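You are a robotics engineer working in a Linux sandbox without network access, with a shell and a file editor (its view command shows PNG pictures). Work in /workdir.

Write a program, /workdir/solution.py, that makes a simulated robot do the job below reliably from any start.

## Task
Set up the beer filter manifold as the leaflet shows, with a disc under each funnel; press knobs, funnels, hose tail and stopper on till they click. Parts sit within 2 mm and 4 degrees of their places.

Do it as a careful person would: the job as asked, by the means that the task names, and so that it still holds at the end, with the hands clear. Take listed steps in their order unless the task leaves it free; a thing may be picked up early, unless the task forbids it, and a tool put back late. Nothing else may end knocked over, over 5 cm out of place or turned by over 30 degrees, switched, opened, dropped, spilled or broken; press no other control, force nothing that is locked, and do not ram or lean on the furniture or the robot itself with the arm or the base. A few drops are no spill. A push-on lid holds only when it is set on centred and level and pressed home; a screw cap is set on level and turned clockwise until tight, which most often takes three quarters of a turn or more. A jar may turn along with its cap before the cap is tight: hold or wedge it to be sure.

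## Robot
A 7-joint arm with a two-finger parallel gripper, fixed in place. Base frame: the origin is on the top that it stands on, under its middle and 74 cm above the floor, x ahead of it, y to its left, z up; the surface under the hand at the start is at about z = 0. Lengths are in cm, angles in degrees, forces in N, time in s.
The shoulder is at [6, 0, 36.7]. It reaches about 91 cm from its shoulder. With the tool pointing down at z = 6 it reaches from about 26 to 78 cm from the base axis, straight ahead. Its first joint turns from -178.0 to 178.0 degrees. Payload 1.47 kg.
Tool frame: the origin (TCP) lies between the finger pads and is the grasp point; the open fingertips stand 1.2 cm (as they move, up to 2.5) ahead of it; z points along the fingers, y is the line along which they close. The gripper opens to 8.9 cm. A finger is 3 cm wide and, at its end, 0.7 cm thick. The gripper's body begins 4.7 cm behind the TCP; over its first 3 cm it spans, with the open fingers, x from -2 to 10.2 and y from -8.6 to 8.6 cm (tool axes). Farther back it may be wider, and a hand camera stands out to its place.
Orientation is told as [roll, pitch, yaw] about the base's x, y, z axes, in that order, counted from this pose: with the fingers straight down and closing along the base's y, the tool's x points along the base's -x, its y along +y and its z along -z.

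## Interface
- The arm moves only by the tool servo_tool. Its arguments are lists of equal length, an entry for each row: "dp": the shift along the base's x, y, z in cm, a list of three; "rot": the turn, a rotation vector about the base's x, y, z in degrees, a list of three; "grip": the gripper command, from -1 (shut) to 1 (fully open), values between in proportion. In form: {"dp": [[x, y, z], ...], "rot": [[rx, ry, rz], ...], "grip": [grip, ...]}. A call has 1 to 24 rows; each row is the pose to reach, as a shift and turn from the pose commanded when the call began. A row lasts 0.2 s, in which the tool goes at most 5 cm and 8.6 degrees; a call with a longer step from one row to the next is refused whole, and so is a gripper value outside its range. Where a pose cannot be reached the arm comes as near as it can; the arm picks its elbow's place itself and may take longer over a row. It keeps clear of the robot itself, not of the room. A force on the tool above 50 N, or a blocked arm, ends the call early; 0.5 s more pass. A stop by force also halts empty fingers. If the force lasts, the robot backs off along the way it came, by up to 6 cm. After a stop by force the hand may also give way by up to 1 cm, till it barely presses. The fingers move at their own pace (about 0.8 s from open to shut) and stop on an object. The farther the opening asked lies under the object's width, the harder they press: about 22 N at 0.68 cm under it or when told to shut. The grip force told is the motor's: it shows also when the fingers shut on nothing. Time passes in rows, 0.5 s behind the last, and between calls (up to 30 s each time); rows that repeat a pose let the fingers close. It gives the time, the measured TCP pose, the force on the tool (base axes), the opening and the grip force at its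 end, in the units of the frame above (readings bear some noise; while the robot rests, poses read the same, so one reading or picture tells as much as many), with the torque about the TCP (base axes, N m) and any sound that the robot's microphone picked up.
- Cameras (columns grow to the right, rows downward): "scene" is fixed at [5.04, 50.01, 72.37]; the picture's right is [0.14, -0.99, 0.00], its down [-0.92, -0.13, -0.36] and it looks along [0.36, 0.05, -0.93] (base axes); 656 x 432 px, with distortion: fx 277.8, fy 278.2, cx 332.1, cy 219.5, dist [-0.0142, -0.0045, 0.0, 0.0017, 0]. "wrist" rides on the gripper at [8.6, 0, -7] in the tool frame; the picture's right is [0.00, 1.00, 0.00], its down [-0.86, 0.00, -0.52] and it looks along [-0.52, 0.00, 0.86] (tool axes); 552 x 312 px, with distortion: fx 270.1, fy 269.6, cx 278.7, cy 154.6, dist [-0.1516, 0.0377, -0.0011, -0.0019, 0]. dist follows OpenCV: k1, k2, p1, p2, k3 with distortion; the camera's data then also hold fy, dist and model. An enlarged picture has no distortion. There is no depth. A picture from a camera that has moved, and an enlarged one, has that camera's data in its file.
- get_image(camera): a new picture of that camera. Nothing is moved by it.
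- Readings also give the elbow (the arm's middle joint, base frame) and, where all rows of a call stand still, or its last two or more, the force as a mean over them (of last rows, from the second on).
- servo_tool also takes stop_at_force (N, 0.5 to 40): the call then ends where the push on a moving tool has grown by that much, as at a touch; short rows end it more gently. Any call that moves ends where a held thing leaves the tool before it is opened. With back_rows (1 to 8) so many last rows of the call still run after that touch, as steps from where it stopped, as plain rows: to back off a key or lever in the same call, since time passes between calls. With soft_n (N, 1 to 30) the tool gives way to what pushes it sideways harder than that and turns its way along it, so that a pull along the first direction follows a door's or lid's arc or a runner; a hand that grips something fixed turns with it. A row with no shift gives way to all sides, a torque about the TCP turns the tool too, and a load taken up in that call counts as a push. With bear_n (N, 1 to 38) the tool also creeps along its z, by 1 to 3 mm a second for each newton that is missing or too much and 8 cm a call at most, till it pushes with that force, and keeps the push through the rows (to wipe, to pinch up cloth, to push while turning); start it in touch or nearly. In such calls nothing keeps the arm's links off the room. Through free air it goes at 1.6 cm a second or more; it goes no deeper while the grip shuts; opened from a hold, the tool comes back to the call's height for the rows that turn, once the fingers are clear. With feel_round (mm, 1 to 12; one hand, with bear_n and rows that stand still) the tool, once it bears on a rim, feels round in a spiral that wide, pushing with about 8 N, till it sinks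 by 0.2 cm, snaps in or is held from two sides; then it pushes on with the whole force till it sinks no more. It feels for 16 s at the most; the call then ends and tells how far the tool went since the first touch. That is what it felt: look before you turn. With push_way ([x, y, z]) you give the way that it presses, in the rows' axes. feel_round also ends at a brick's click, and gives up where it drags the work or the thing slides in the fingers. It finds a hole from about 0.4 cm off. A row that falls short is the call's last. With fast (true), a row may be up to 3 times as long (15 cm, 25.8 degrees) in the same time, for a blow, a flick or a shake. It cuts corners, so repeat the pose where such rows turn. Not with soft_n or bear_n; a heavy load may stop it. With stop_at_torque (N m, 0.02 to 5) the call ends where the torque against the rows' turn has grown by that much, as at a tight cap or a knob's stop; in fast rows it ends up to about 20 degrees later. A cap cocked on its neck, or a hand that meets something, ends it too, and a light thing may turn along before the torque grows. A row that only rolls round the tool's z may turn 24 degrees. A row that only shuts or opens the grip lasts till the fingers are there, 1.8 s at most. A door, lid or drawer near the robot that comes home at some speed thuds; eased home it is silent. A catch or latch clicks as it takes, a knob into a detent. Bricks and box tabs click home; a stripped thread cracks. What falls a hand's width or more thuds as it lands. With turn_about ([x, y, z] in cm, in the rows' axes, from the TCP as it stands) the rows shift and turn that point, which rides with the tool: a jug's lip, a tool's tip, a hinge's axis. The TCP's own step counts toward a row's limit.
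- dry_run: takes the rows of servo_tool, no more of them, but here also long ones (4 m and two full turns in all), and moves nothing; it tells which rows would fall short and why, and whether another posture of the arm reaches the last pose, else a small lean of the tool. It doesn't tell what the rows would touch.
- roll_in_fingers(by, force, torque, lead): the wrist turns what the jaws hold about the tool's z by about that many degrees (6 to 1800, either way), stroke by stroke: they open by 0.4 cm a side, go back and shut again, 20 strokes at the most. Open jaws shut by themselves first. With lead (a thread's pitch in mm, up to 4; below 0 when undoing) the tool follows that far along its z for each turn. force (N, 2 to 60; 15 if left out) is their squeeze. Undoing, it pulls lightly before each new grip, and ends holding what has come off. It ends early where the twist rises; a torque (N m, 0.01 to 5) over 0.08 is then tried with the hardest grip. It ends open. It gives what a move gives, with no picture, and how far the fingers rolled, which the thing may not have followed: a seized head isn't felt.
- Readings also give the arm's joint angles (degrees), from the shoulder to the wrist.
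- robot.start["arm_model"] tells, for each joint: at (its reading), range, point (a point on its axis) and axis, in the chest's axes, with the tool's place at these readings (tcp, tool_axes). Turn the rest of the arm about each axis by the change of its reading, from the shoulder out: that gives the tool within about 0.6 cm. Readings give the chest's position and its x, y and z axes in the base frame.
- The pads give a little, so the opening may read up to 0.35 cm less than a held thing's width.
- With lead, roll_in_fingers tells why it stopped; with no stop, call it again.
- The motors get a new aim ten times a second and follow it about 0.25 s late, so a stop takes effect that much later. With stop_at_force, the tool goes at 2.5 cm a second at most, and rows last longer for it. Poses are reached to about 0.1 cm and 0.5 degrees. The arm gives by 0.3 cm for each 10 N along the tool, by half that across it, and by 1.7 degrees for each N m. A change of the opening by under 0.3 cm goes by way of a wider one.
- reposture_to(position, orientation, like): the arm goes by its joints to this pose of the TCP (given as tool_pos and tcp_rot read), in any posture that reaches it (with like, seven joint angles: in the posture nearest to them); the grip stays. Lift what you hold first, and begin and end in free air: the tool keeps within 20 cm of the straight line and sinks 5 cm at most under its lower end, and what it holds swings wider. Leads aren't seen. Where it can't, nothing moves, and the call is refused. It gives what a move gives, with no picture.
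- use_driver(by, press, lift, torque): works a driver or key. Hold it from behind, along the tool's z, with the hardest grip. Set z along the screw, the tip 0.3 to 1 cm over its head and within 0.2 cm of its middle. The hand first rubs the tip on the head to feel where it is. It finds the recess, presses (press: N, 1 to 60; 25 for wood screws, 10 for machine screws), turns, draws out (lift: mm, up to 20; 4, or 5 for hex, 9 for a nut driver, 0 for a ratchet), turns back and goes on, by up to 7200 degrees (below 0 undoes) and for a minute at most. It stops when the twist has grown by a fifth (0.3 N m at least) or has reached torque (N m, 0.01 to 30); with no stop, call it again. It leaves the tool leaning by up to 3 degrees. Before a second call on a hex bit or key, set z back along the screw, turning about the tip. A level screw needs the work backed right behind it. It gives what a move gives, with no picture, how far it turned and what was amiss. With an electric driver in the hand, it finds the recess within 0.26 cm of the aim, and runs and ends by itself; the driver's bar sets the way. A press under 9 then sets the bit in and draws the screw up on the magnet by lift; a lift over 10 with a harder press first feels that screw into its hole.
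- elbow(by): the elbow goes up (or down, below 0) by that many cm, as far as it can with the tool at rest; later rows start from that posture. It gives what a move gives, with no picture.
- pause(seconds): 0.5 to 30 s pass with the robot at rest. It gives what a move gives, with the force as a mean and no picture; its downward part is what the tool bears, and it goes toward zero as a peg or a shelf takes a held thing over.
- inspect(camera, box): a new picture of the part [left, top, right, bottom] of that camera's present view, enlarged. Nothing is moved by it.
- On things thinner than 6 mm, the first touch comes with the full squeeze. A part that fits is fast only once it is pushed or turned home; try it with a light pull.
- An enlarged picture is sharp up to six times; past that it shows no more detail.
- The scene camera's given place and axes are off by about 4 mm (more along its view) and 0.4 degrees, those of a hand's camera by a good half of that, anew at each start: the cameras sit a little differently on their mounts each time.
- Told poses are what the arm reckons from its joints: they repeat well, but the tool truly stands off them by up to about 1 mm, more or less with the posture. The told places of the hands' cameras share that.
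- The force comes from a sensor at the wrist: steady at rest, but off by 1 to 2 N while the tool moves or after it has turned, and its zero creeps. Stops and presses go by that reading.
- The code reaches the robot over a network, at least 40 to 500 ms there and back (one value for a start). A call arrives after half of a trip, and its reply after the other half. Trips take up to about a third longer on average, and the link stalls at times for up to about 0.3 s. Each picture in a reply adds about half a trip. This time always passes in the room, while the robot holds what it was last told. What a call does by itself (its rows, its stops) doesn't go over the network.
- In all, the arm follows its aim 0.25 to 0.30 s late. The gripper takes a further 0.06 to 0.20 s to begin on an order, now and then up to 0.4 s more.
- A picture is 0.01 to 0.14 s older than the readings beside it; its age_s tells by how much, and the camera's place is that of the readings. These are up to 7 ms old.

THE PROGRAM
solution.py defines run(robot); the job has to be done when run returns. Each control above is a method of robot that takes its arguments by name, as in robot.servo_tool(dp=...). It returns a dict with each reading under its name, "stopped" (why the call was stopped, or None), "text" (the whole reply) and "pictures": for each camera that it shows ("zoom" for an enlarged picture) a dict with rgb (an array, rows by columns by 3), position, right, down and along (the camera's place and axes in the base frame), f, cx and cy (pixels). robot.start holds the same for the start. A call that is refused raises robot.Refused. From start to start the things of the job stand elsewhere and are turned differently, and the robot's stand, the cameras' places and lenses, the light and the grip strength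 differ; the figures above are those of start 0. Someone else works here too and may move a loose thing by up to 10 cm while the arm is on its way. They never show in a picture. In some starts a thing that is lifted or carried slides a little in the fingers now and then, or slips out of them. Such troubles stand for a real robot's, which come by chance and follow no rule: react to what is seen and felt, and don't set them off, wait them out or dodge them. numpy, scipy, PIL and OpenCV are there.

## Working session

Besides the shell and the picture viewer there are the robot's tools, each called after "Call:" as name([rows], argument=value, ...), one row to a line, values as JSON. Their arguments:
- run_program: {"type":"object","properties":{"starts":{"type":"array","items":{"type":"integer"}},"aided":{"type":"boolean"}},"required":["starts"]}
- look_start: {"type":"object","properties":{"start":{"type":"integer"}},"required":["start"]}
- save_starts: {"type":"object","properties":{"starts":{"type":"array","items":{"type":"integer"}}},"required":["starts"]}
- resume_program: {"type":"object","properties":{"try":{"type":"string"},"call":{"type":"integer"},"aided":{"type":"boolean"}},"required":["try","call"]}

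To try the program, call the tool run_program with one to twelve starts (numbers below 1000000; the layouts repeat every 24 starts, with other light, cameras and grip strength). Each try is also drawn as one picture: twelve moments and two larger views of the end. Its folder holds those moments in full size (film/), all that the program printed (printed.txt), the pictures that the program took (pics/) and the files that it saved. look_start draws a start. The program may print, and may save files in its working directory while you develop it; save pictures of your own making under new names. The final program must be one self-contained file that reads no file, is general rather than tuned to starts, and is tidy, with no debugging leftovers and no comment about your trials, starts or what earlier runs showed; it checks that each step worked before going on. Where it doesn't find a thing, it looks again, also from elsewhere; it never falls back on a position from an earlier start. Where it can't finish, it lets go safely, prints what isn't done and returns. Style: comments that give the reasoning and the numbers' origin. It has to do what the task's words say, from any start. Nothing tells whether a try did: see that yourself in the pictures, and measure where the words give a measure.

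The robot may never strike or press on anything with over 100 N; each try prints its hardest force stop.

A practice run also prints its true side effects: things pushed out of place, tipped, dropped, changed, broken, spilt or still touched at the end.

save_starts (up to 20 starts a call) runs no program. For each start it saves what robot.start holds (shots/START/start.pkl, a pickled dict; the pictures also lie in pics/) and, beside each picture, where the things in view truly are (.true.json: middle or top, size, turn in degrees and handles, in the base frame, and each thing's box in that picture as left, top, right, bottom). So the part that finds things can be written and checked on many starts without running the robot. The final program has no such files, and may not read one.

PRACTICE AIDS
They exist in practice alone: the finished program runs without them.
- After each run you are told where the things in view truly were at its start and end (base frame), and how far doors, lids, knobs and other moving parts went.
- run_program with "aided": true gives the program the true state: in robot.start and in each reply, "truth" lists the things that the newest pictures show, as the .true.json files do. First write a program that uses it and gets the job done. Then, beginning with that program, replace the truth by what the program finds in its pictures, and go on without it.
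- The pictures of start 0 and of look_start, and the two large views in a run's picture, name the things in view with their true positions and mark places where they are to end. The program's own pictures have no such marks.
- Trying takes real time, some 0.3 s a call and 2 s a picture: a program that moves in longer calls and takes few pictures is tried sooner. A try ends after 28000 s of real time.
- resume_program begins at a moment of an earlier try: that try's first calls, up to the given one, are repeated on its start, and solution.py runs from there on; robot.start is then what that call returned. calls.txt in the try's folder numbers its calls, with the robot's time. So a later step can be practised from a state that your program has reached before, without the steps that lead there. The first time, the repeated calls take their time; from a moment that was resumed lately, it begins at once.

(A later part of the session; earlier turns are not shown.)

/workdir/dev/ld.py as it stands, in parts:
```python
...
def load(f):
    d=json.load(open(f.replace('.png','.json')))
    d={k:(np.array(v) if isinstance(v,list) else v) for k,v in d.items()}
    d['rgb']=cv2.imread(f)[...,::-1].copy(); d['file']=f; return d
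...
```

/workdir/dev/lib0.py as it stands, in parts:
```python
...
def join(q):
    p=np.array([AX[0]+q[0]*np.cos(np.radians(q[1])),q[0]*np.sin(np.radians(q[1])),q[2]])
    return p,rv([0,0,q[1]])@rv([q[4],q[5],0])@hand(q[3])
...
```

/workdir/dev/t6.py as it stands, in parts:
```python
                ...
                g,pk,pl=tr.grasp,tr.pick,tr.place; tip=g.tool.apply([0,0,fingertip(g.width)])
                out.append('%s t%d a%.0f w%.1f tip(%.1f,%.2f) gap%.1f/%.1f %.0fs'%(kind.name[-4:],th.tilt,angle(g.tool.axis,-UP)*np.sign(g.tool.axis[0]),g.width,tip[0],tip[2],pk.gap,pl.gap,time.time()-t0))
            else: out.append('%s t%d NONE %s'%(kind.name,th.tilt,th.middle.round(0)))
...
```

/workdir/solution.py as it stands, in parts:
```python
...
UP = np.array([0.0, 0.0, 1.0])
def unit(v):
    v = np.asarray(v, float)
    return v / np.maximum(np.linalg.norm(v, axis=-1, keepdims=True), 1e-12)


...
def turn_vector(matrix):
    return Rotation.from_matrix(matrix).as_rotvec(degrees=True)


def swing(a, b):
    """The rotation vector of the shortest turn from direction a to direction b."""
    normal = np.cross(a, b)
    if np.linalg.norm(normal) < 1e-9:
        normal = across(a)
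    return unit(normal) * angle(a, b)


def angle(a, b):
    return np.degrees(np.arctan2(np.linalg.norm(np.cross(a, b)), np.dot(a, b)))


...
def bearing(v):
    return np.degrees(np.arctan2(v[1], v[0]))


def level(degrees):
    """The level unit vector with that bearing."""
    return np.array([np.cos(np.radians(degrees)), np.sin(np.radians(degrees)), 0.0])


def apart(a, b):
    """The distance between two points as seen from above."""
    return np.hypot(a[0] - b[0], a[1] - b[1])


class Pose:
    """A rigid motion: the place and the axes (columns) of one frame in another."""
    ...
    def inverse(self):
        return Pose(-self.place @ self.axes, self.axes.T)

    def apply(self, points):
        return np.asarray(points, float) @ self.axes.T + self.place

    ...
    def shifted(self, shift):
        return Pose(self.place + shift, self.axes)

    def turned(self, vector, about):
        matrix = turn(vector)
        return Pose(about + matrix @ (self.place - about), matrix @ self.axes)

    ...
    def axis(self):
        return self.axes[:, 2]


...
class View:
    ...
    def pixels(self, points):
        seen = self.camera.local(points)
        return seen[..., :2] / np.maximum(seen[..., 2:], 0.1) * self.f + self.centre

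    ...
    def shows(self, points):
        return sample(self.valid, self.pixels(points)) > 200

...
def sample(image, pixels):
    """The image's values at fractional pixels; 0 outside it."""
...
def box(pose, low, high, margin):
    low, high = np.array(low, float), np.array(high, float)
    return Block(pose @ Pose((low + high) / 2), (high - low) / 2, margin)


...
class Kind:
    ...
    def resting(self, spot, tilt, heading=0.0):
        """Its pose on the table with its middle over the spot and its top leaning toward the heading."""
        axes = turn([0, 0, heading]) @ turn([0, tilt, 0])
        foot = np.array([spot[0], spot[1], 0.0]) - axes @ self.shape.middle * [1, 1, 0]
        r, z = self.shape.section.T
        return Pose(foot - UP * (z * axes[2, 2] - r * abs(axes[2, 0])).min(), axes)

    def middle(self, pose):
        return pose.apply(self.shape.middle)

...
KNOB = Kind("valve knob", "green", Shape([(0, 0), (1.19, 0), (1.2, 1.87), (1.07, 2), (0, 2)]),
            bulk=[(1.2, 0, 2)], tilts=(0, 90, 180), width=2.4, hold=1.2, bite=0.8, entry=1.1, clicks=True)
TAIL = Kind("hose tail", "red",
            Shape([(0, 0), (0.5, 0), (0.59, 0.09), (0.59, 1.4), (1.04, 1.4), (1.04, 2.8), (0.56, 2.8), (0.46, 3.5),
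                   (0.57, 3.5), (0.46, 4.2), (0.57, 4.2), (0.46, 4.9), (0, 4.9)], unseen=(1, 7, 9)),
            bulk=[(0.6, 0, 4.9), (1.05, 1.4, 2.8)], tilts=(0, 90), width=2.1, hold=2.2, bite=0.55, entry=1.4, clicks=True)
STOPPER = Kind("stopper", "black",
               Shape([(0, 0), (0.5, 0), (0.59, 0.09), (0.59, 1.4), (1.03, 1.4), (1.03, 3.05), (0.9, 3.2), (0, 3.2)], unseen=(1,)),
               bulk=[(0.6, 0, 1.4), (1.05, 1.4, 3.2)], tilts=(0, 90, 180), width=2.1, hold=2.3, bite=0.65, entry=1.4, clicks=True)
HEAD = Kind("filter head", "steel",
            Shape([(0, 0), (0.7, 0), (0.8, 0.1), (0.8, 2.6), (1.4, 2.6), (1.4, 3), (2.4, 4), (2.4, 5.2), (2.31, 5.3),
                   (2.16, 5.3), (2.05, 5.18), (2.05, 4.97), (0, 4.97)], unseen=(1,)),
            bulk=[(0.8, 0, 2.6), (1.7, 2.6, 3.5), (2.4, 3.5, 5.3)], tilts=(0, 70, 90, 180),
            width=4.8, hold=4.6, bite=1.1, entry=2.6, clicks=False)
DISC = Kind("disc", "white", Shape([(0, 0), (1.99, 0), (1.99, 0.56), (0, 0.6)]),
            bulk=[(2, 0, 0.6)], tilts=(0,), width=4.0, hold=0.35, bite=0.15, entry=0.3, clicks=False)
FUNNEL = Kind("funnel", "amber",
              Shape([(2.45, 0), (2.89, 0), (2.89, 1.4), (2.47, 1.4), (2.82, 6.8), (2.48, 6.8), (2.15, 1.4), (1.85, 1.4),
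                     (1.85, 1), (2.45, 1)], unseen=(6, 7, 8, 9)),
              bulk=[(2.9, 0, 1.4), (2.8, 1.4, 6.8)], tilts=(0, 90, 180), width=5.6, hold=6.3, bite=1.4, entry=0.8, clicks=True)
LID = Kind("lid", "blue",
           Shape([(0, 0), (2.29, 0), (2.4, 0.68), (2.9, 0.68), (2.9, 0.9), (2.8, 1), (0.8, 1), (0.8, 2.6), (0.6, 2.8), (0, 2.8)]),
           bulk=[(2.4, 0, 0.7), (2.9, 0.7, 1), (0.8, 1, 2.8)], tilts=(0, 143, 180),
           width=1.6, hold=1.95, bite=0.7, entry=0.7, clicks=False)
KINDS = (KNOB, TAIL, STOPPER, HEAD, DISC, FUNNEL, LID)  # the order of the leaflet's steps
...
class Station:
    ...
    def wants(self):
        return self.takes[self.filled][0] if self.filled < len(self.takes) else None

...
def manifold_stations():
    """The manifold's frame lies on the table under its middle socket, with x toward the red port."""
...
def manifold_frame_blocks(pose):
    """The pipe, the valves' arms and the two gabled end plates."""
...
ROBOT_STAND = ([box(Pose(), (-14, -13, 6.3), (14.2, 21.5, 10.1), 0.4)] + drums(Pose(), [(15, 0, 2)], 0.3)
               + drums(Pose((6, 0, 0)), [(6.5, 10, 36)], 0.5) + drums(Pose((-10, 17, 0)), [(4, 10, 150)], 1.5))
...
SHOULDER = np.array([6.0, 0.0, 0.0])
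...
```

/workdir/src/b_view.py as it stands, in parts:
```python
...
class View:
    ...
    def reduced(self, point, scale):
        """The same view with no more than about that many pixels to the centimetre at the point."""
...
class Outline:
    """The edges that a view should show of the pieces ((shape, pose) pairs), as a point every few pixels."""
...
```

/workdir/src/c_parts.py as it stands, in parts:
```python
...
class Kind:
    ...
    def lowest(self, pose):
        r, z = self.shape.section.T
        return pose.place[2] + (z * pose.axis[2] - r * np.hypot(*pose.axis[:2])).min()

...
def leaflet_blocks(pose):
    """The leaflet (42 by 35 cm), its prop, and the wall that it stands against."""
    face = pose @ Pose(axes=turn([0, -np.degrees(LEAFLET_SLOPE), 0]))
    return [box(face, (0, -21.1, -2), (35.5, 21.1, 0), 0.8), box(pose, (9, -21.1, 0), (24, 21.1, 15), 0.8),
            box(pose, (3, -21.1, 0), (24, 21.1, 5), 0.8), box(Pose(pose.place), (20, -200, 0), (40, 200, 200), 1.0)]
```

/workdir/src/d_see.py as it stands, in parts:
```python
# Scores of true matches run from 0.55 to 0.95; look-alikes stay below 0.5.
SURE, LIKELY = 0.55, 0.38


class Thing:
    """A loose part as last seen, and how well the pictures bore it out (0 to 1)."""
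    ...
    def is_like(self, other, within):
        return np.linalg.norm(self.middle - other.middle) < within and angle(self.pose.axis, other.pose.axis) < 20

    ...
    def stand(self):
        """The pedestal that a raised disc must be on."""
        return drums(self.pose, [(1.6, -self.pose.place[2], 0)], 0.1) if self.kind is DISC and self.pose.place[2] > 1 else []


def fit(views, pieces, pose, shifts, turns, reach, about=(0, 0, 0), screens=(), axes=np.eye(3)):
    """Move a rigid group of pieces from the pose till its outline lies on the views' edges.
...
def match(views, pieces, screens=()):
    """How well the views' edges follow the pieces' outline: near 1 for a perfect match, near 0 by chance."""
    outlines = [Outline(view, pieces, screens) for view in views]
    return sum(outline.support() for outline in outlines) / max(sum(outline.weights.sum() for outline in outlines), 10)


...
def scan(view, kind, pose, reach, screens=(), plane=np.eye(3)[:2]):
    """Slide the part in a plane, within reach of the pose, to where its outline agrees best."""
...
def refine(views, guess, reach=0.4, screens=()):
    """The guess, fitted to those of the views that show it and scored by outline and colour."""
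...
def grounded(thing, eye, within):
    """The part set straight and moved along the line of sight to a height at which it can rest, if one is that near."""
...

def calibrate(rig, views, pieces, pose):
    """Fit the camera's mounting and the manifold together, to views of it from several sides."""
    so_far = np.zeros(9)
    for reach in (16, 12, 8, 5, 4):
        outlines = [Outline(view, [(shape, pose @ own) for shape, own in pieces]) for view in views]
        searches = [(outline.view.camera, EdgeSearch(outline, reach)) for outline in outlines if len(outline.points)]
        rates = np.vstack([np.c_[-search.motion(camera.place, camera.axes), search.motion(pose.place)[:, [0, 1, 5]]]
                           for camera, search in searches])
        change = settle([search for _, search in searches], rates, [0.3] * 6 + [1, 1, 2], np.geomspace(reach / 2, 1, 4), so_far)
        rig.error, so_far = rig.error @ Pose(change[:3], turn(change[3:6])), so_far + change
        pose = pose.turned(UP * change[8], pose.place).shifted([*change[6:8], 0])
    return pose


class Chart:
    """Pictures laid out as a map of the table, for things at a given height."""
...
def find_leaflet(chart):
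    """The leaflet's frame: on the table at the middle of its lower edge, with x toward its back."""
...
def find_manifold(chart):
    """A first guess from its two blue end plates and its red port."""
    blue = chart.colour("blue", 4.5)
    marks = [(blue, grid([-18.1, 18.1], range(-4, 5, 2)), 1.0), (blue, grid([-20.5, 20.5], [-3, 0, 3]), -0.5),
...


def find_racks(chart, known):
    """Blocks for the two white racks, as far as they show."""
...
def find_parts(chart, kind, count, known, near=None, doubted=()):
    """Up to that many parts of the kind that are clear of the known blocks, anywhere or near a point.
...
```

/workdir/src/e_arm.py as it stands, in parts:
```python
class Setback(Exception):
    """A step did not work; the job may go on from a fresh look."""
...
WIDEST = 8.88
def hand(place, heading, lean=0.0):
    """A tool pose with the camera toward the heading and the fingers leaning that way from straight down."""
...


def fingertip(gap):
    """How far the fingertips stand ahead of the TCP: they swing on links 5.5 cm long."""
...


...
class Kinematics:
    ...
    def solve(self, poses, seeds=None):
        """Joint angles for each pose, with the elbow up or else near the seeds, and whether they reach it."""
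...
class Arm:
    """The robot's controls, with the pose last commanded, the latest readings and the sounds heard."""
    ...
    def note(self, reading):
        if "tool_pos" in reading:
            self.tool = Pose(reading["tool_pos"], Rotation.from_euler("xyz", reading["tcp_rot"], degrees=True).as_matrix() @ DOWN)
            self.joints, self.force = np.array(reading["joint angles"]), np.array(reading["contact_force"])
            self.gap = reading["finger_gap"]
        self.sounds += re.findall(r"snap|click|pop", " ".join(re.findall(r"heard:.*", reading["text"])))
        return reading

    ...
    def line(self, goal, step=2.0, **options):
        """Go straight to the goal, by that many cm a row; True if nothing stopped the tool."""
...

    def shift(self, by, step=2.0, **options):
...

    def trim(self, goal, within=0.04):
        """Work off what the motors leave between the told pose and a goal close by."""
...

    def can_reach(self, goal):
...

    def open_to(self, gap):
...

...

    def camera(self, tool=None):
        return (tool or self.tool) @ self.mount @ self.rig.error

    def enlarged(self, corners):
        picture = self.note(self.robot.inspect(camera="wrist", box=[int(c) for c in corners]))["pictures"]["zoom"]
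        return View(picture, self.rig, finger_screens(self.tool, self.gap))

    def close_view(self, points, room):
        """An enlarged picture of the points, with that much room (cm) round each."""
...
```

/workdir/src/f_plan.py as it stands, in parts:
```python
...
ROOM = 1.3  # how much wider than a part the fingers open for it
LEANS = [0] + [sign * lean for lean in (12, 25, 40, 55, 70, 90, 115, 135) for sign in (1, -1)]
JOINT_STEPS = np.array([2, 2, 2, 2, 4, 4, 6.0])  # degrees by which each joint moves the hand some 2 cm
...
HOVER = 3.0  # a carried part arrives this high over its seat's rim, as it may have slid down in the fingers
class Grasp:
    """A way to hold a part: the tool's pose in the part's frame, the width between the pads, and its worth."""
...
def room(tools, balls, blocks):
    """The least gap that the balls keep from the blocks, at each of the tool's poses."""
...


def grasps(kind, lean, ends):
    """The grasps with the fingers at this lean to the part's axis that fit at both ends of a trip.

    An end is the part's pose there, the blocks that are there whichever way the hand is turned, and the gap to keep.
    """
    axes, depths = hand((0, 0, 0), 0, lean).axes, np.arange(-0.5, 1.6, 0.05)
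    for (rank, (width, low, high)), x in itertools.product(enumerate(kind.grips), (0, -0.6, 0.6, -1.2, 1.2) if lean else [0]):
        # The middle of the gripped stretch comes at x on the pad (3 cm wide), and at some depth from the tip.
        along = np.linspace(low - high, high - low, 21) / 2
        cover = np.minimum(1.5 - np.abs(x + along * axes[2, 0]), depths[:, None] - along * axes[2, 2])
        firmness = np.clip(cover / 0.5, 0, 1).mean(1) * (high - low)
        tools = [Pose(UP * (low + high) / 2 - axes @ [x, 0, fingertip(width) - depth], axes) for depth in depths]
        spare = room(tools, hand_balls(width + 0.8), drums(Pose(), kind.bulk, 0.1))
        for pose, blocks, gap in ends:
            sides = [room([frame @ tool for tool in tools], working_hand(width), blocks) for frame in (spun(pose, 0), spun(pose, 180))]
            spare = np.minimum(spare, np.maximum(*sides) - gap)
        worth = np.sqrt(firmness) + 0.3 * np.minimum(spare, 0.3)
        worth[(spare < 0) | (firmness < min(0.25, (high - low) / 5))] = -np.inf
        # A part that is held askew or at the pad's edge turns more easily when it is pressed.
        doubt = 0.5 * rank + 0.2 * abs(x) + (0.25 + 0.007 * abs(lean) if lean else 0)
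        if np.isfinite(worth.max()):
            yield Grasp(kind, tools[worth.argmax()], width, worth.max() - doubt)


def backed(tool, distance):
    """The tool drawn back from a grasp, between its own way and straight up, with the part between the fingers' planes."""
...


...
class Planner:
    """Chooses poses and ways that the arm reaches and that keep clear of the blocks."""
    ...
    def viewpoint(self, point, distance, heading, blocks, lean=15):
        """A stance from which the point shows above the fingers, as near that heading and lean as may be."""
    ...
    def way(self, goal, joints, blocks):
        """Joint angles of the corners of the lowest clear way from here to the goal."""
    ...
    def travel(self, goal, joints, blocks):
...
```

```bash
cd /workdir && sed -i 's/for lean in (12, 25, 40, 55, 70, 90, 115, 135)/for lean in (6, 13, 25, 40, 55, 70, 90, 115, 135)/; s/doubt = 0.5 \* rank/doubt = 0.75 * rank/' src/f_plan.py && cat > src/g_bench.py <<'EOF'
UNEXPLORED = box(Pose(), (-200, -200, 0), (200, 200, 31), 0)  # nothing on the table is taller than the leaflet


class Bench:
    """What is known of the table and the things on it, and the looks that keep it up to date."""

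    def __init__(self, arm, planner):
        self.arm, self.planner, self.stations, self.manifold = arm, planner, manifold_stations(), None
        self.fixtures, self.loose, self.doubted, self.spread = [UNEXPLORED], [], [], None

    def blocks(self, *but):
        blocks = ROBOT_STAND + self.fixtures + [block for thing in self.loose if thing not in but for block in thing.blocks()]
        if self.manifold is not None:
            blocks += manifold_frame_blocks(self.manifold)
            blocks += [block for station in self.stations if station not in but for block in station.blocks(self.manifold)]
        return blocks

    def pieces(self):
        return [piece for station in self.stations for piece in station.pieces(Pose())]

    def unplaced(self, kind):
        """How many parts of the kind are neither on the manifold nor known to be elsewhere."""
        wanted = sum(taken is kind for station in self.stations for taken, _ in station.takes[station.filled:])
        return wanted - sum(thing.kind is kind for thing in self.loose + ([self.arm.load] if self.arm.load else []))

    def go(self, pose, joints=None):
        self.planner.travel(pose, self.arm.kinematics.solve([pose])[0][0] if joints is None else joints, self.blocks())

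    def views_of(self, point, span, distance, headings, lean=15):
        """Pictures of the point and that much (cm) round it, from those of the headings that can be had."""
        views = []
        for heading in headings:
            stance = self.planner.viewpoint(point, distance, heading, self.blocks(), lean)
            if stance:
                self.go(stance.arrival, stance.joints)
                views.append(self.arm.close_view(point, span))
        if not views:
            raise Setback("there is nowhere to look from")
        return views

    def sweep(self, height):
        """Pictures of all the table within reach, from an arc round the robot."""
        views, size = [], np.tile(self.arm.lens["rgb"].shape[1::-1], 2)
        for i, heading in enumerate(np.arange(-108, 109, 18) * (1 if self.arm.joints[0] < 0 else -1)):
            # The camera looks across the arc, so that its wide side spans the reach: an outer and an inner half.
            self.go(hand(SHOULDER + 40 * level(heading) + height * UP, heading + 90, 18))
            views += [self.arm.enlarged(size * [left, 0.045, left + 0.507, 0.552]) for left in (0.428, 0.138)[:2 - i % 2]]
        return views

    def survey(self):
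        """Find everything afresh."""
        chart = Chart(self.sweep(45))
        balance(self.arm.rig, chart.views)
        leaflet = find_leaflet(chart)
        manifold, score = fit(chart.views, self.pieces(), find_manifold(chart), (1, 1, FIXED), (FIXED, FIXED, 2), 0.8)
        if leaflet is None or score < LIKELY:
            raise Setback("the leaflet or the manifold did not show")
        is_first, self.manifold = self.spread is None, calibrate(self.arm.rig, chart.views, self.pieces(), manifold)
        self.fixtures, self.loose = leaflet_blocks(leaflet), []
        self.fixtures += find_racks(chart, self.blocks())
        self.add_parts(chart)
        if is_first:
            # Views from all sides tell the camera's mounting, which the close work rests on.
            heading = bearing(self.manifold.axes[:, 1])
            views = self.views_of(self.manifold.place + 6 * UP, 18, 30, heading + np.array([0, 90, 180, 270]))
            self.manifold = calibrate(self.arm.rig, views + chart.views, self.pieces(), self.manifold)
            bearings = [bearing(spot - SHOULDER) for spot in [self.manifold.place] + [thing.middle for thing in self.loose]]
            self.spread = min(bearings), max(bearings)

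    def add_parts(self, chart, near=None):
        # Those that are easiest to tell come first, and rule out their places for the others.
        for kind in (FUNNEL, LID, DISC, KNOB, TAIL, HEAD, STOPPER):
            if self.unplaced(kind) > 0:
                for thing in find_parts(chart, kind, self.unplaced(kind), self.blocks(), near, self.doubted):
                    self.loose.append(grounded(thing, thing.middle + 40 * UP, 0.6))
                    self.fixtures += self.loose[-1].stand()

    def look_round(self, point):
        """Bring the loose parts near the point up to date."""
        spot = np.array([point[0], point[1], 2.0])
        views = self.views_of(spot, 15, 36, bearing(spot - SHOULDER) + np.array([0, 70, -70]))
        screens = [(block, block.pose) for block in self.blocks() if block.opaque]
        self.loose = [thing for thing in self.loose if apart(thing.middle, spot) > 12 or refine(views, thing, 0.5, screens).score > SURE]
        self.add_parts(Chart(views), spot)

    def close_look(self, thing):
        """The part as it shows from here, or None if it isn't where it was."""
        view = self.arm.close_view(thing.middle, thing.kind.shape.bound + 1.2)
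        guesses = [thing, scan(view.reduced(thing.middle, 12), thing.kind, thing.pose, 1.5)]
        seen = max((refine([view], guess) for guess in guesses), key=lambda other: other.score)
        return grounded(seen, view.camera.place, 0.35) if seen.score > LIKELY else None

    def locate(self, station, view):
        """Correct the manifold's place by what the view shows of the station; False if it doesn't show it."""
        held = [(self.arm.load.kind.shape, self.arm.held())] if self.arm.load else []
        about = station.seat(Pose(), max(station.filled - 1, 0)).place
        pose, score = fit([view], station.pieces(Pose()), self.manifold, (0.5, 0.5, FIXED), [FIXED] * 3, 0.35, about, held)
        if score > LIKELY:
            self.manifold = pose
        return score > LIKELY

    def clear_ground(self, thing):
        """The spot within easy reach that has most room round it. Between the parts, it is sure to be on the table."""
        spots = np.array([SHOULDER + r * level(a) for r in range(38, 58, 4) for a in np.arange(*self.spread, 4.0)])
        gaps = room([Pose(spot) for spot in spots], np.array([[0, 0, z, 0] for z in (1, 8, 16)], float), self.blocks(thing))
        return spots[np.argmax(np.minimum(gaps, 13) - 0.02 * np.linalg.norm(spots - thing.middle, axis=1))]
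EOF
cat > src/h_job.py <<'EOF'
TOUCH = 4.0  # N: the force reading is off by up to 2 while the tool moves
PUSH = 9.0  # N: clicks take up to 8, and the pads begin to slip at 13
PRESS = 18.0  # N: with the fingertips on top of a part


class Job:
    """Takes the parts to the manifold one by one, in the leaflet's order, and checks each."""

    def __init__(self, robot):
        self.arm = Arm(robot)
        self.planner = Planner(self.arm)
        self.bench = Bench(self.arm, self.planner)
        self.trip, self.stale = None, None

    def next_kind(self):
        return next((kind for kind in KINDS if any(station.wants() is kind for station in self.bench.stations)), None)

    def work(self):
        self.arm.line(Pose([*self.arm.tool.place[:2], 42], self.arm.tool.axes), 4)
        setbacks = 0
        while self.next_kind():
            done = sum(station.filled for station in self.bench.stations)
            try:
                self.step(self.next_kind())
            except Setback as setback:
                print(f"Trying again, as {setback}.")
            setbacks = 0 if sum(station.filled for station in self.bench.stations) > done else setbacks + 1
            if setbacks == 10:
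                raise Setback(f"a {self.next_kind().name} could not be put on")

    def step(self, kind):
        if self.arm.load:
            self.set_down(self.trip.thing.pose, self.trip.pick)
        self.trip = self.approach(self.find(kind))
        self.take(self.trip)
        if self.trip.station:
            self.put_on(self.trip)
        else:
            self.set_down(self.trip.goal, self.trip.place)

    def find(self, kind):
        """The next part of the kind. Toppled ones go first, as they need most room on the manifold."""
        bench, stale, self.stale = self.bench, self.stale, None
        if stale is not None:
            bench.look_round(stale)
        if not any(thing.kind is kind for thing in bench.loose):
            bench.survey()
        things = [thing for thing in bench.loose if thing.kind is kind]
        if not things:
            raise Setback(f"no {kind.name} showed")
        return max(things, key=lambda thing: (thing.score > SURE, thing.tilt > 10, -apart(thing.middle, bench.manifold.place)))

    def plan(self, thing):
        """A trip to a seat or else, if the part is hemmed in or the wrong way up, to clear ground."""
        bench, kind = self.bench, thing.kind
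        # The fingertips that hold a disc land on the head's rim, so they need only take it into the recess.
        for short in (0.3,) if kind is DISC else (0.0, kind.entry / 2):
            for station in [station for station in bench.stations if station.wants() is kind]:
                goal = station.seat(bench.manifold).shifted(short * UP)
                trip = self.planner.trip(thing, goal, station.blocks(bench.manifold), bench.blocks(thing, station))
                if trip:
                    trip.station = station
                    return trip
        spot = bench.clear_ground(thing)
        for tilt, swerve in itertools.product([t for t in kind.tilts if t < thing.tilt + 15], (0, 70, -70, 180)):
            trip = self.planner.trip(thing, kind.resting(spot, tilt, bearing(SHOULDER - spot) + swerve), [], bench.blocks(thing))
            if trip:
                return trip
        self.stale, self.planner.failed = thing.middle, []
        raise Setback(f"there is no way to grasp the {kind.name}")

    def approach(self, thing):
        """Bring the open fingers round the part, looking at it twice on the way. Returns its trip."""
        arm, bench, trip = self.arm, self.bench, self.plan(thing)
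        arm.open_to(trip.grasp.width + ROOM)
        bench.go(trip.pick.arrival, trip.pick.joints)
        self.stale, tool = thing.middle, trip.pick.tool
        for distance in (4.0, 0.0):
            seen = bench.close_look(trip.thing)
            bench.loose.remove(trip.thing)
            if seen is None:
                bench.doubted.append(trip.thing)
                raise Setback(f"the {thing.kind.name} is not where it was")
            bench.loose.append(seen)
            if not seen.is_like(thing, 1.0):
                self.stale = None
                raise Setback(f"the {thing.kind.name} lies otherwise than it seemed")
            tool = tool.turned(swing(trip.thing.pose.axis, seen.pose.axis), trip.thing.middle).shifted(seen.middle - trip.thing.middle)
            trip.thing = seen
            if not arm.can_reach(tool) or not arm.line(backed(tool, distance), 0.4, stop_at_force=TOUCH):
                self.planner.failed.append(tool)
                arm.line(trip.pick.arrival, 1.0)
                raise Setback(f"the hand did not get to the {thing.kind.name}")
        arm.trim(tool)
        trip.pick.tool = tool
        return trip

    def take(self, trip):
        arm, kind = self.arm, trip.thing.kind
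        arm.open_to(0)
        if abs(arm.gap - trip.grasp.width) > 0.4:
            self.planner.failed.append(trip.pick.tool)
            self.let_go(trip.grasp)
            raise Setback(f"the fingers did not close on the {kind.name}")
        self.bench.loose.remove(trip.thing)
        arm.load = trip.grasp
        # Straight up, as it may stand in a rack.
        arm.shift(6 * UP, 0.5, stop_at_force=PUSH)

    def let_go(self, grasp):
        self.arm.load = None
        self.arm.open_to(grasp.width + ROOM)
        self.arm.line(backed(self.arm.aim, 7), 1.0)

    def measure_load(self):
        """Learn from a picture how the part sits in the fingers."""
        arm, kind, pose = self.arm, self.arm.load.kind, self.arm.held()
        view, axes = arm.close_view(kind.middle(pose), kind.shape.bound + 0.6), arm.tool.axes

        def fitted(guess):
            # Between flat pads it can only slide along them and turn about the line on which they close.
            return fit([view], [(kind.shape, Pose())], guess, (0.5, 0.1, 0.5), (1, 10, 1), 0.3, kind.shape.middle, axes=axes)

        best, score = fitted(pose)
        if score < SURE + 0.1:
            coarse = view.reduced(pose.place, 14)
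            guesses = [scan(coarse, kind, pose.turned(axes[:, 1] * tilt, arm.tool.place).shifted(shift * view.camera.axis), 1.2,
                            plane=view.camera.axes.T[:2]) for tilt in range(-24, 25, 8) for shift in (0, 0.7)]
            guesses.sort(key=lambda guess: -guess.score)
            best, score = max([(best, score)] + [fitted(guess.pose) for guess in guesses[:4]], key=lambda pair: pair[1])
        if score > LIKELY:
            arm.load.tool = best.inverse() @ arm.tool

    def bearing_on(self, goal):
        """The tool's pose, turned as little as may be, that puts the held part at the goal."""
        part = self.arm.held()
        return self.arm.tool.turned(swing(part.axis, goal.axis), part.place).shifted(goal.place - part.place)

    def set_down(self, goal, stance):
        arm, grasp = self.arm, self.arm.load
        self.bench.go(stance.tool.shifted(UP * HOVER), stance.joints)
        self.measure_load()
        self.stale = goal.place
        arm.line(self.bearing_on(goal.shifted(1.5 * UP)), 0.4, stop_at_force=TOUCH)
        arm.shift(-2.5 * UP, 0.15, stop_at_force=TOUCH - 1)
        self.bench.loose.append(Thing(grasp.kind, arm.held(), 1.0))
        self.let_go(grasp)
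        self.stale = None

    def put_on(self, trip):
        arm, bench, station, kind = self.arm, self.bench, trip.station, trip.thing.kind
        for attempt in range(3):
            self.sight(trip)
            seat = station.seat(bench.manifold)
            bench.go(trip.place.arrival.shifted((seat.place - trip.goal.place) * [1, 1, 0]), trip.place.joints)
            self.measure_load()
            self.stale = seat.place
            short = self.insert(seat, feel=attempt > 0)
            if short < max(kind.entry / 2, 0.25):
                break
            arm.shift(UP * (kind.entry + HOVER - short), 0.5)
        else:
            self.planner.failed.append(trip.place.tool)
            raise Setback(f"the {kind.name} did not go into its seat")
        self.let_go(trip.grasp)
        self.check(station, kind)
        self.stale = None
        station.filled += 1

    def sight(self, trip):
        """Measure where the seat is, with the hand turned as it will be there, so that the arm's errors cancel."""
        arm, bench, tool, kind = self.arm, self.bench, trip.place.tool, trip.thing.kind
        heading = bearing(tool.axes[:, 1]) + 90
        lean = max(np.degrees(np.arctan2(tool.axis @ level(heading), -tool.axis[2])), -15)
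        rim = trip.station.seat(bench.manifold).place + kind.entry * UP
        distance = np.linalg.norm(arm.camera(tool).place - trip.goal.place) + HOVER
        if not bench.locate(trip.station, bench.views_of(rim, 3.6, distance, [heading], lean)[0]):
            raise Setback("the manifold is not where it was")

    def insert(self, seat, feel):
        """Lower the held part into its seat. Returns how far (cm) it stopped short."""
        arm, kind = self.arm, self.arm.load.kind
        gate = self.bearing_on(seat.shifted(UP * (kind.entry + 0.35)))
        if arm.line(gate, 0.4, stop_at_force=TOUCH):
            arm.trim(gate)
            arm.sounds.clear()
            # The arm gives by 0.3 cm under the push, so it aims a little more than that too deep.
            arm.shift(-UP * (kind.entry + 0.8), 0.15, stop_at_force=TOUCH if kind is DISC else PUSH)
        return arm.held().place[2] - seat.place[2]

    def check(self, station, kind):
        """Make sure from a picture that the part sits right, and by ear that it has clicked."""
        arm, seat = self.arm, station.seat(self.bench.manifold)
        view = arm.close_view(kind.middle(seat), kind.shape.bound + 0.8)
        screens = station.pieces(self.bench.manifold)
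        pose, score = fit([view], [(kind.shape, Pose())], seat, [0.5] * 3, [5] * 3, 0.3, kind.shape.middle, screens)
        self.report(kind, seat, pose, score, view)
        if kind.clicks and arm.sounds[-1:] != ["snap"]:
            self.press(station, kind)

    def report(self, *a):
        pass

    def press(self, station, kind):
        """Press on the part's top with the fingertips; on a funnel, with one on either side of its rim."""
        arm, gap = self.arm, 4.6 if kind is FUNNEL else 0.4
        tips = Grasp(kind, hand(UP * (kind.shape.height + fingertip(gap)), 0), gap)
        stance = self.planner.stance(station.seat(self.bench.manifold), tips, self.bench.blocks(station), False)
        if stance:
            arm.open_to(gap)
            self.bench.go(stance.arrival, stance.joints)
            arm.line(stance.tool.shifted(-0.8 * UP), 0.15, stop_at_force=PRESS)
            arm.shift(7 * UP, 1.0)

    def finish(self):
        """Leave the hand open and well above the work."""
        self.arm.shift(8 * UP, 2.0)
        self.arm.open_to(WIDEST)


def run(robot):
    job = Job(robot)
    try:
        job.work()
    except Setback as setback:
        print(f"Stopped, as {setback}.")
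    job.finish()
    for station in job.bench.stations:
        for kind, _ in station.takes[station.filled:]:
            print(f"Not done: the {kind.name} on the {station.name}.")
EOF
python - <<'EOF'
p='/workdir/src/d_see.py'; s=open(p).read()
s=s.replace('''SURE, LIKELY = 0.55, 0.38
''','''SURE, LIKELY = 0.55, 0.38
FIXED = 1e-4  # the spread of a shift or turn that a fit is to leave alone
''')
s=s.replace('''def calibrate(''','''def balance(rig, views):
    """Take the camera's colour cast from the ring round the robot, which is mostly bare grey table."""
    ring = np.array([SHOULDER + r * level(a) for r in range(22, 50, 2) for a in range(-90, 91, 2)])
    colours = np.vstack([sample(view.rgb, view.pixels(ring[view.shows(ring)])) for view in views])
    rig.cast = np.median(colours / colours.mean(1, keepdims=True), 0).astype(np.float32)


def calibrate(''',1)
open(p,'w').write(s)
p='/workdir/src/e_arm.py'; s=open(p).read()
s=s.replace('''    def camera(self, tool=None):''','''    def held(self):
        """The pose of the part in the fingers."""
        return self.tool @ self.load.tool.inverse()

    def camera(self, tool=None):''')
open(p,'w').write(s)
EOF
cat > dev/hooks.py <<'EOF'


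# ---------------------------------------------------------------- development hooks (not part of the final file)
import time as _time, traceback as _tb, pickle as _pk, os as _os
_log = open("log.txt", "w"); _T0 = _time.time(); _S = {"t": 0, "n": 0}; _print = print
def LOG(*a):
    _log.write("[%4.0f %4.0fs #%d] " % (_time.time() - _T0, _S["t"], _S["n"]) + " ".join(str(np.round(x, 2).tolist()) if isinstance(x, (np.ndarray, float, np.floating)) else str(x) for x in a) + "\n"); _log.flush()
def print(*a):
    LOG("PRINT", *a); _print(*a)
def _wrap(cls, name):
    def deco(f):
        old = getattr(cls, name)
        setattr(cls, name, lambda self, *a, **k: f(old, self, *a, **k))
    return deco
_VIEWS = []
def _mark(view, pieces, name, screens=()):
    im = np.ascontiguousarray(np.clip(view.picture["rgb"][..., ::-1] * 1.3, 0, 255).astype(np.uint8))
    for p in Outline(view, pieces, screens).pixels: cv2.circle(im, tuple((p * 16).astype(int).tolist()), 14, (0, 255, 0), -1, cv2.LINE_AA, 4)
    cv2.imwrite("m%03d_%s.jpg" % (_S["n"], name.replace(" ", "")), im)
@_wrap(Arm, "note")
def _(old, self, r):
    _S["t"] = r.get("t", _S["t"]); _S["n"] += _S.get("on", 0); _S["on"] = 1
    heard = re.findall(r"heard:.*", r["text"])
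    if heard: LOG("   ", heard)
    if r.get("stopped") and "as much as was asked" not in r["stopped"]: LOG("    STOPPED", r["stopped"], r.get("tool_pos"), r.get("contact_force"), r.get("finger_gap"))
    if "would fall short" in r["text"]: LOG("    DRY", r["text"][:400])
    _S["truth"] = r.get("truth") or _S.get("truth")
    return old(self, r)
@_wrap(Arm, "enlarged")
def _(old, self, c):
    v = old(self, c); _VIEWS[:] = [v]; return v
@_wrap(Bench, "survey")
def _(old, self):
    LOG("survey"); old(self)
    LOG("  manifold", self.manifold.place, bearing(self.manifold.axes[:, 0]), "rig", self.arm.rig.error.place, turn_vector(self.arm.rig.error.axes), "racks", len(self.fixtures))
    LOG("  found", " ".join("%s%s:%.2f%s" % (t.kind.name[-4:], t.pose.place.round(1).tolist(), t.score, "t%d" % t.tilt if t.tilt > 3 else "") for t in self.loose))
@_wrap(Bench, "look_round")
def _(old, self, p):
    before = list(self.loose); old(self, p)
    LOG("look_round", p, "gone", [(t.kind.name, t.middle.round(1).tolist()) for t in before if t not in self.loose], "new", [(t.kind.name, t.middle.round(1).tolist(), round(t.tilt), round(t.score, 2)) for t in self.loose if t not in before])
@_wrap(Bench, "close_look")
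def _(old, self, t):
    r = old(self, t)
    LOG("  look", *(["none"] if r is None else [r.score, "d", r.middle - t.middle, "tilt", r.tilt, "low", r.kind.lowest(r.pose)]))
    _mark(_VIEWS[0], [(t.kind.shape, (r or t).pose)], "look" + t.kind.name[-4:]); return r
@_wrap(Bench, "locate")
def _(old, self, st, v):
    a = self.manifold; r = old(self, st, v); held = [(self.arm.load.kind.shape, self.arm.held())] if self.arm.load else []
    LOG("  seat", r, match([v], st.pieces(self.manifold), held), "d", (self.manifold.place - a.place)[:2]); _mark(v, st.pieces(self.manifold), "seat", held); return r
@_wrap(Job, "plan")
def _(old, self, t):
    r = old(self, t); g = r.grasp; tip = g.tool.apply([0, 0, fingertip(g.width)])
    LOG("PLAN", t.kind.name, t.pose.place, "t%d" % t.tilt, "->", r.station.name if r.station else r.goal.place, "a%.0f w%.1f" % (angle(g.tool.axis, -UP) * np.sign(g.tool.axis[0]), g.width), "tip", tip[[0, 2]], "gaps", r.pick.gap, r.place.gap); return r
@_wrap(Job, "take")
def _(old, self, trip):
    e = self.arm.tool.place - trip.pick.tool.place; old(self, trip); LOG("  took err", e, "gap", self.arm.gap, "F", self.arm.force)
@_wrap(Job, "measure_load")
def _(old, self):
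    k, a = self.arm.load.kind, self.arm.held(); old(self); b = self.arm.held(); ax = self.arm.tool.axes
    LOG("  load", match(_VIEWS, [(k.shape, b)]), "d", (k.middle(b) - k.middle(a)) @ ax, "turn", swing(a.axis, b.axis) @ ax); _mark(_VIEWS[0], [(k.shape, b)], "load" + k.name[-4:])
@_wrap(Job, "insert")
def _(old, self, seat, *a, **k):
    r = old(self, seat, *a, **k); LOG("  insert", self.arm.held().place - seat.place, "F", self.arm.force, self.arm.sounds); return r
@_wrap(Job, "press")
def _(old, self, *a):
    r = old(self, *a); LOG("  PRESSED", self.arm.sounds); return r
@_wrap(Job, "report")
def _(old, self, kind, seat, pose, score, view):
    d = kind.middle(pose) - kind.middle(seat); ray = unit(kind.middle(seat) - view.camera.place)
    LOG("  check", score, "perp", np.linalg.norm(d - ray * (d @ ray)), "along", d @ ray, "tilt", angle(pose.axis, UP)); _mark(view, [(kind.shape, pose)], "check" + kind.name[-4:])
_run = run
def run(robot):
    try: _run(robot)
    except Exception: LOG(_tb.format_exc()); raise
    LOG("END")
EOF
cat > dev/build.sh <<'EOF'
#!/bin/bash
# usage: build.sh [final]
cd /workdir; python - "$@" <<'PY'
import glob,sys
parts=[open(f).read().strip('\n') for f in sorted(glob.glob('src/*.py'))]
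s='\n\n\n'.join(parts)+'\n'
if 'final' not in sys.argv: s+=open('dev/hooks.py').read()
for extra in sys.argv[1:]:
    if extra.endswith('.py'): s+=open(extra).read()
open('solution.py','w').write(s); compile(s,'solution.py','exec'); print(len(s.splitlines()),'lines')
PY
EOF
chmod +x dev/build.sh; dev/build.sh
```

```text
1598 lines
```

Call:
run_program(starts=[0], aided=true)

```text
start 0: the program ran to its end; ended at 823 s after 574 calls; force stops 0; side effects: none; picture: runs/012_start0/film.png
truly, at the start (base frame, cm): filter manifold middle [28.4, 20.9, 4.1], turned 90.0 degrees; filter head middle [17.4, 17.7, 2.7], turned 69.0 degrees; sintered disc middle [26.0, -3.2, 2.1], turned -89.0 degrees; funnel lid middle [43.5, 52.7, 1.4], turned 167.0 degrees; filter head middle [36.3, -22.3, 2.7], turned 13.0 degrees; sintered disc middle [26.1, -11.2, 2.1], turned -89.0 degrees; funnel lid middle [1.0, 69.1, 1.4], turned 148.0 degrees; filter head middle [49.6, -14.6, 2.7], turned -108.0 degrees; sintered disc middle [26.2, -19.2, 2.1], turned -89.0 degrees; funnel lid middle [18.9, 50.4, 1.4], turned -82.0 degrees; filter funnel middle [6.9, 45.0, 3.4], turned -99.0 degrees; valve knob middle [44.7, 62.9, 1.0], turned 53.0 degrees; filter funnel middle [10.0, 56.3, 3.4], turned 95.0 degrees; valve knob middle [29.8, 72.3, 1.0], turned -39.0 degrees; filter funnel middle [19.8, 65.2, 3.4], turned 17.0 degrees; valve knob middle [33.0, 65.1, 1.0], turned 159.0 degrees
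truly, at the end (base frame, cm): filter manifold middle [28.4, 20.9, 4.1], turned 90.0 degrees; funnel lid middle [28.2, 21.0, 17.6], turned 147.0 degrees; funnel lid middle [28.2, 30.4, 17.6], turned 108.0 degrees; funnel lid middle [28.2, 11.4, 17.6], turned -124.0 degrees; filter funnel middle [28.2, 11.4, 13.5], turned -158.0 degrees; valve knob middle [33.4, 20.9, 5.8], turned 152.0 degrees; filter funnel middle [28.2, 20.9, 13.5], turned 53.0 degrees; valve knob middle [33.4, 30.4, 5.8], turned 55.0 degrees; filter funnel middle [28.2, 30.4, 13.5], turned -12.0 degrees; valve knob middle [33.4, 11.4, 5.8], turned 23.0 degrees; hose tail middle [28.2, 36.4, 7.5], turned -11.0 degrees; end stopper middle [28.2, 5.4, 6.6], turned -91.0 degrees; manifold leaflet middle [54.5, 21.4, 13.3], turned -90.0 degrees
Trying again, as the valve knob did not go into its seat.
Trying again, as the hand did not get to the valve knob.
```

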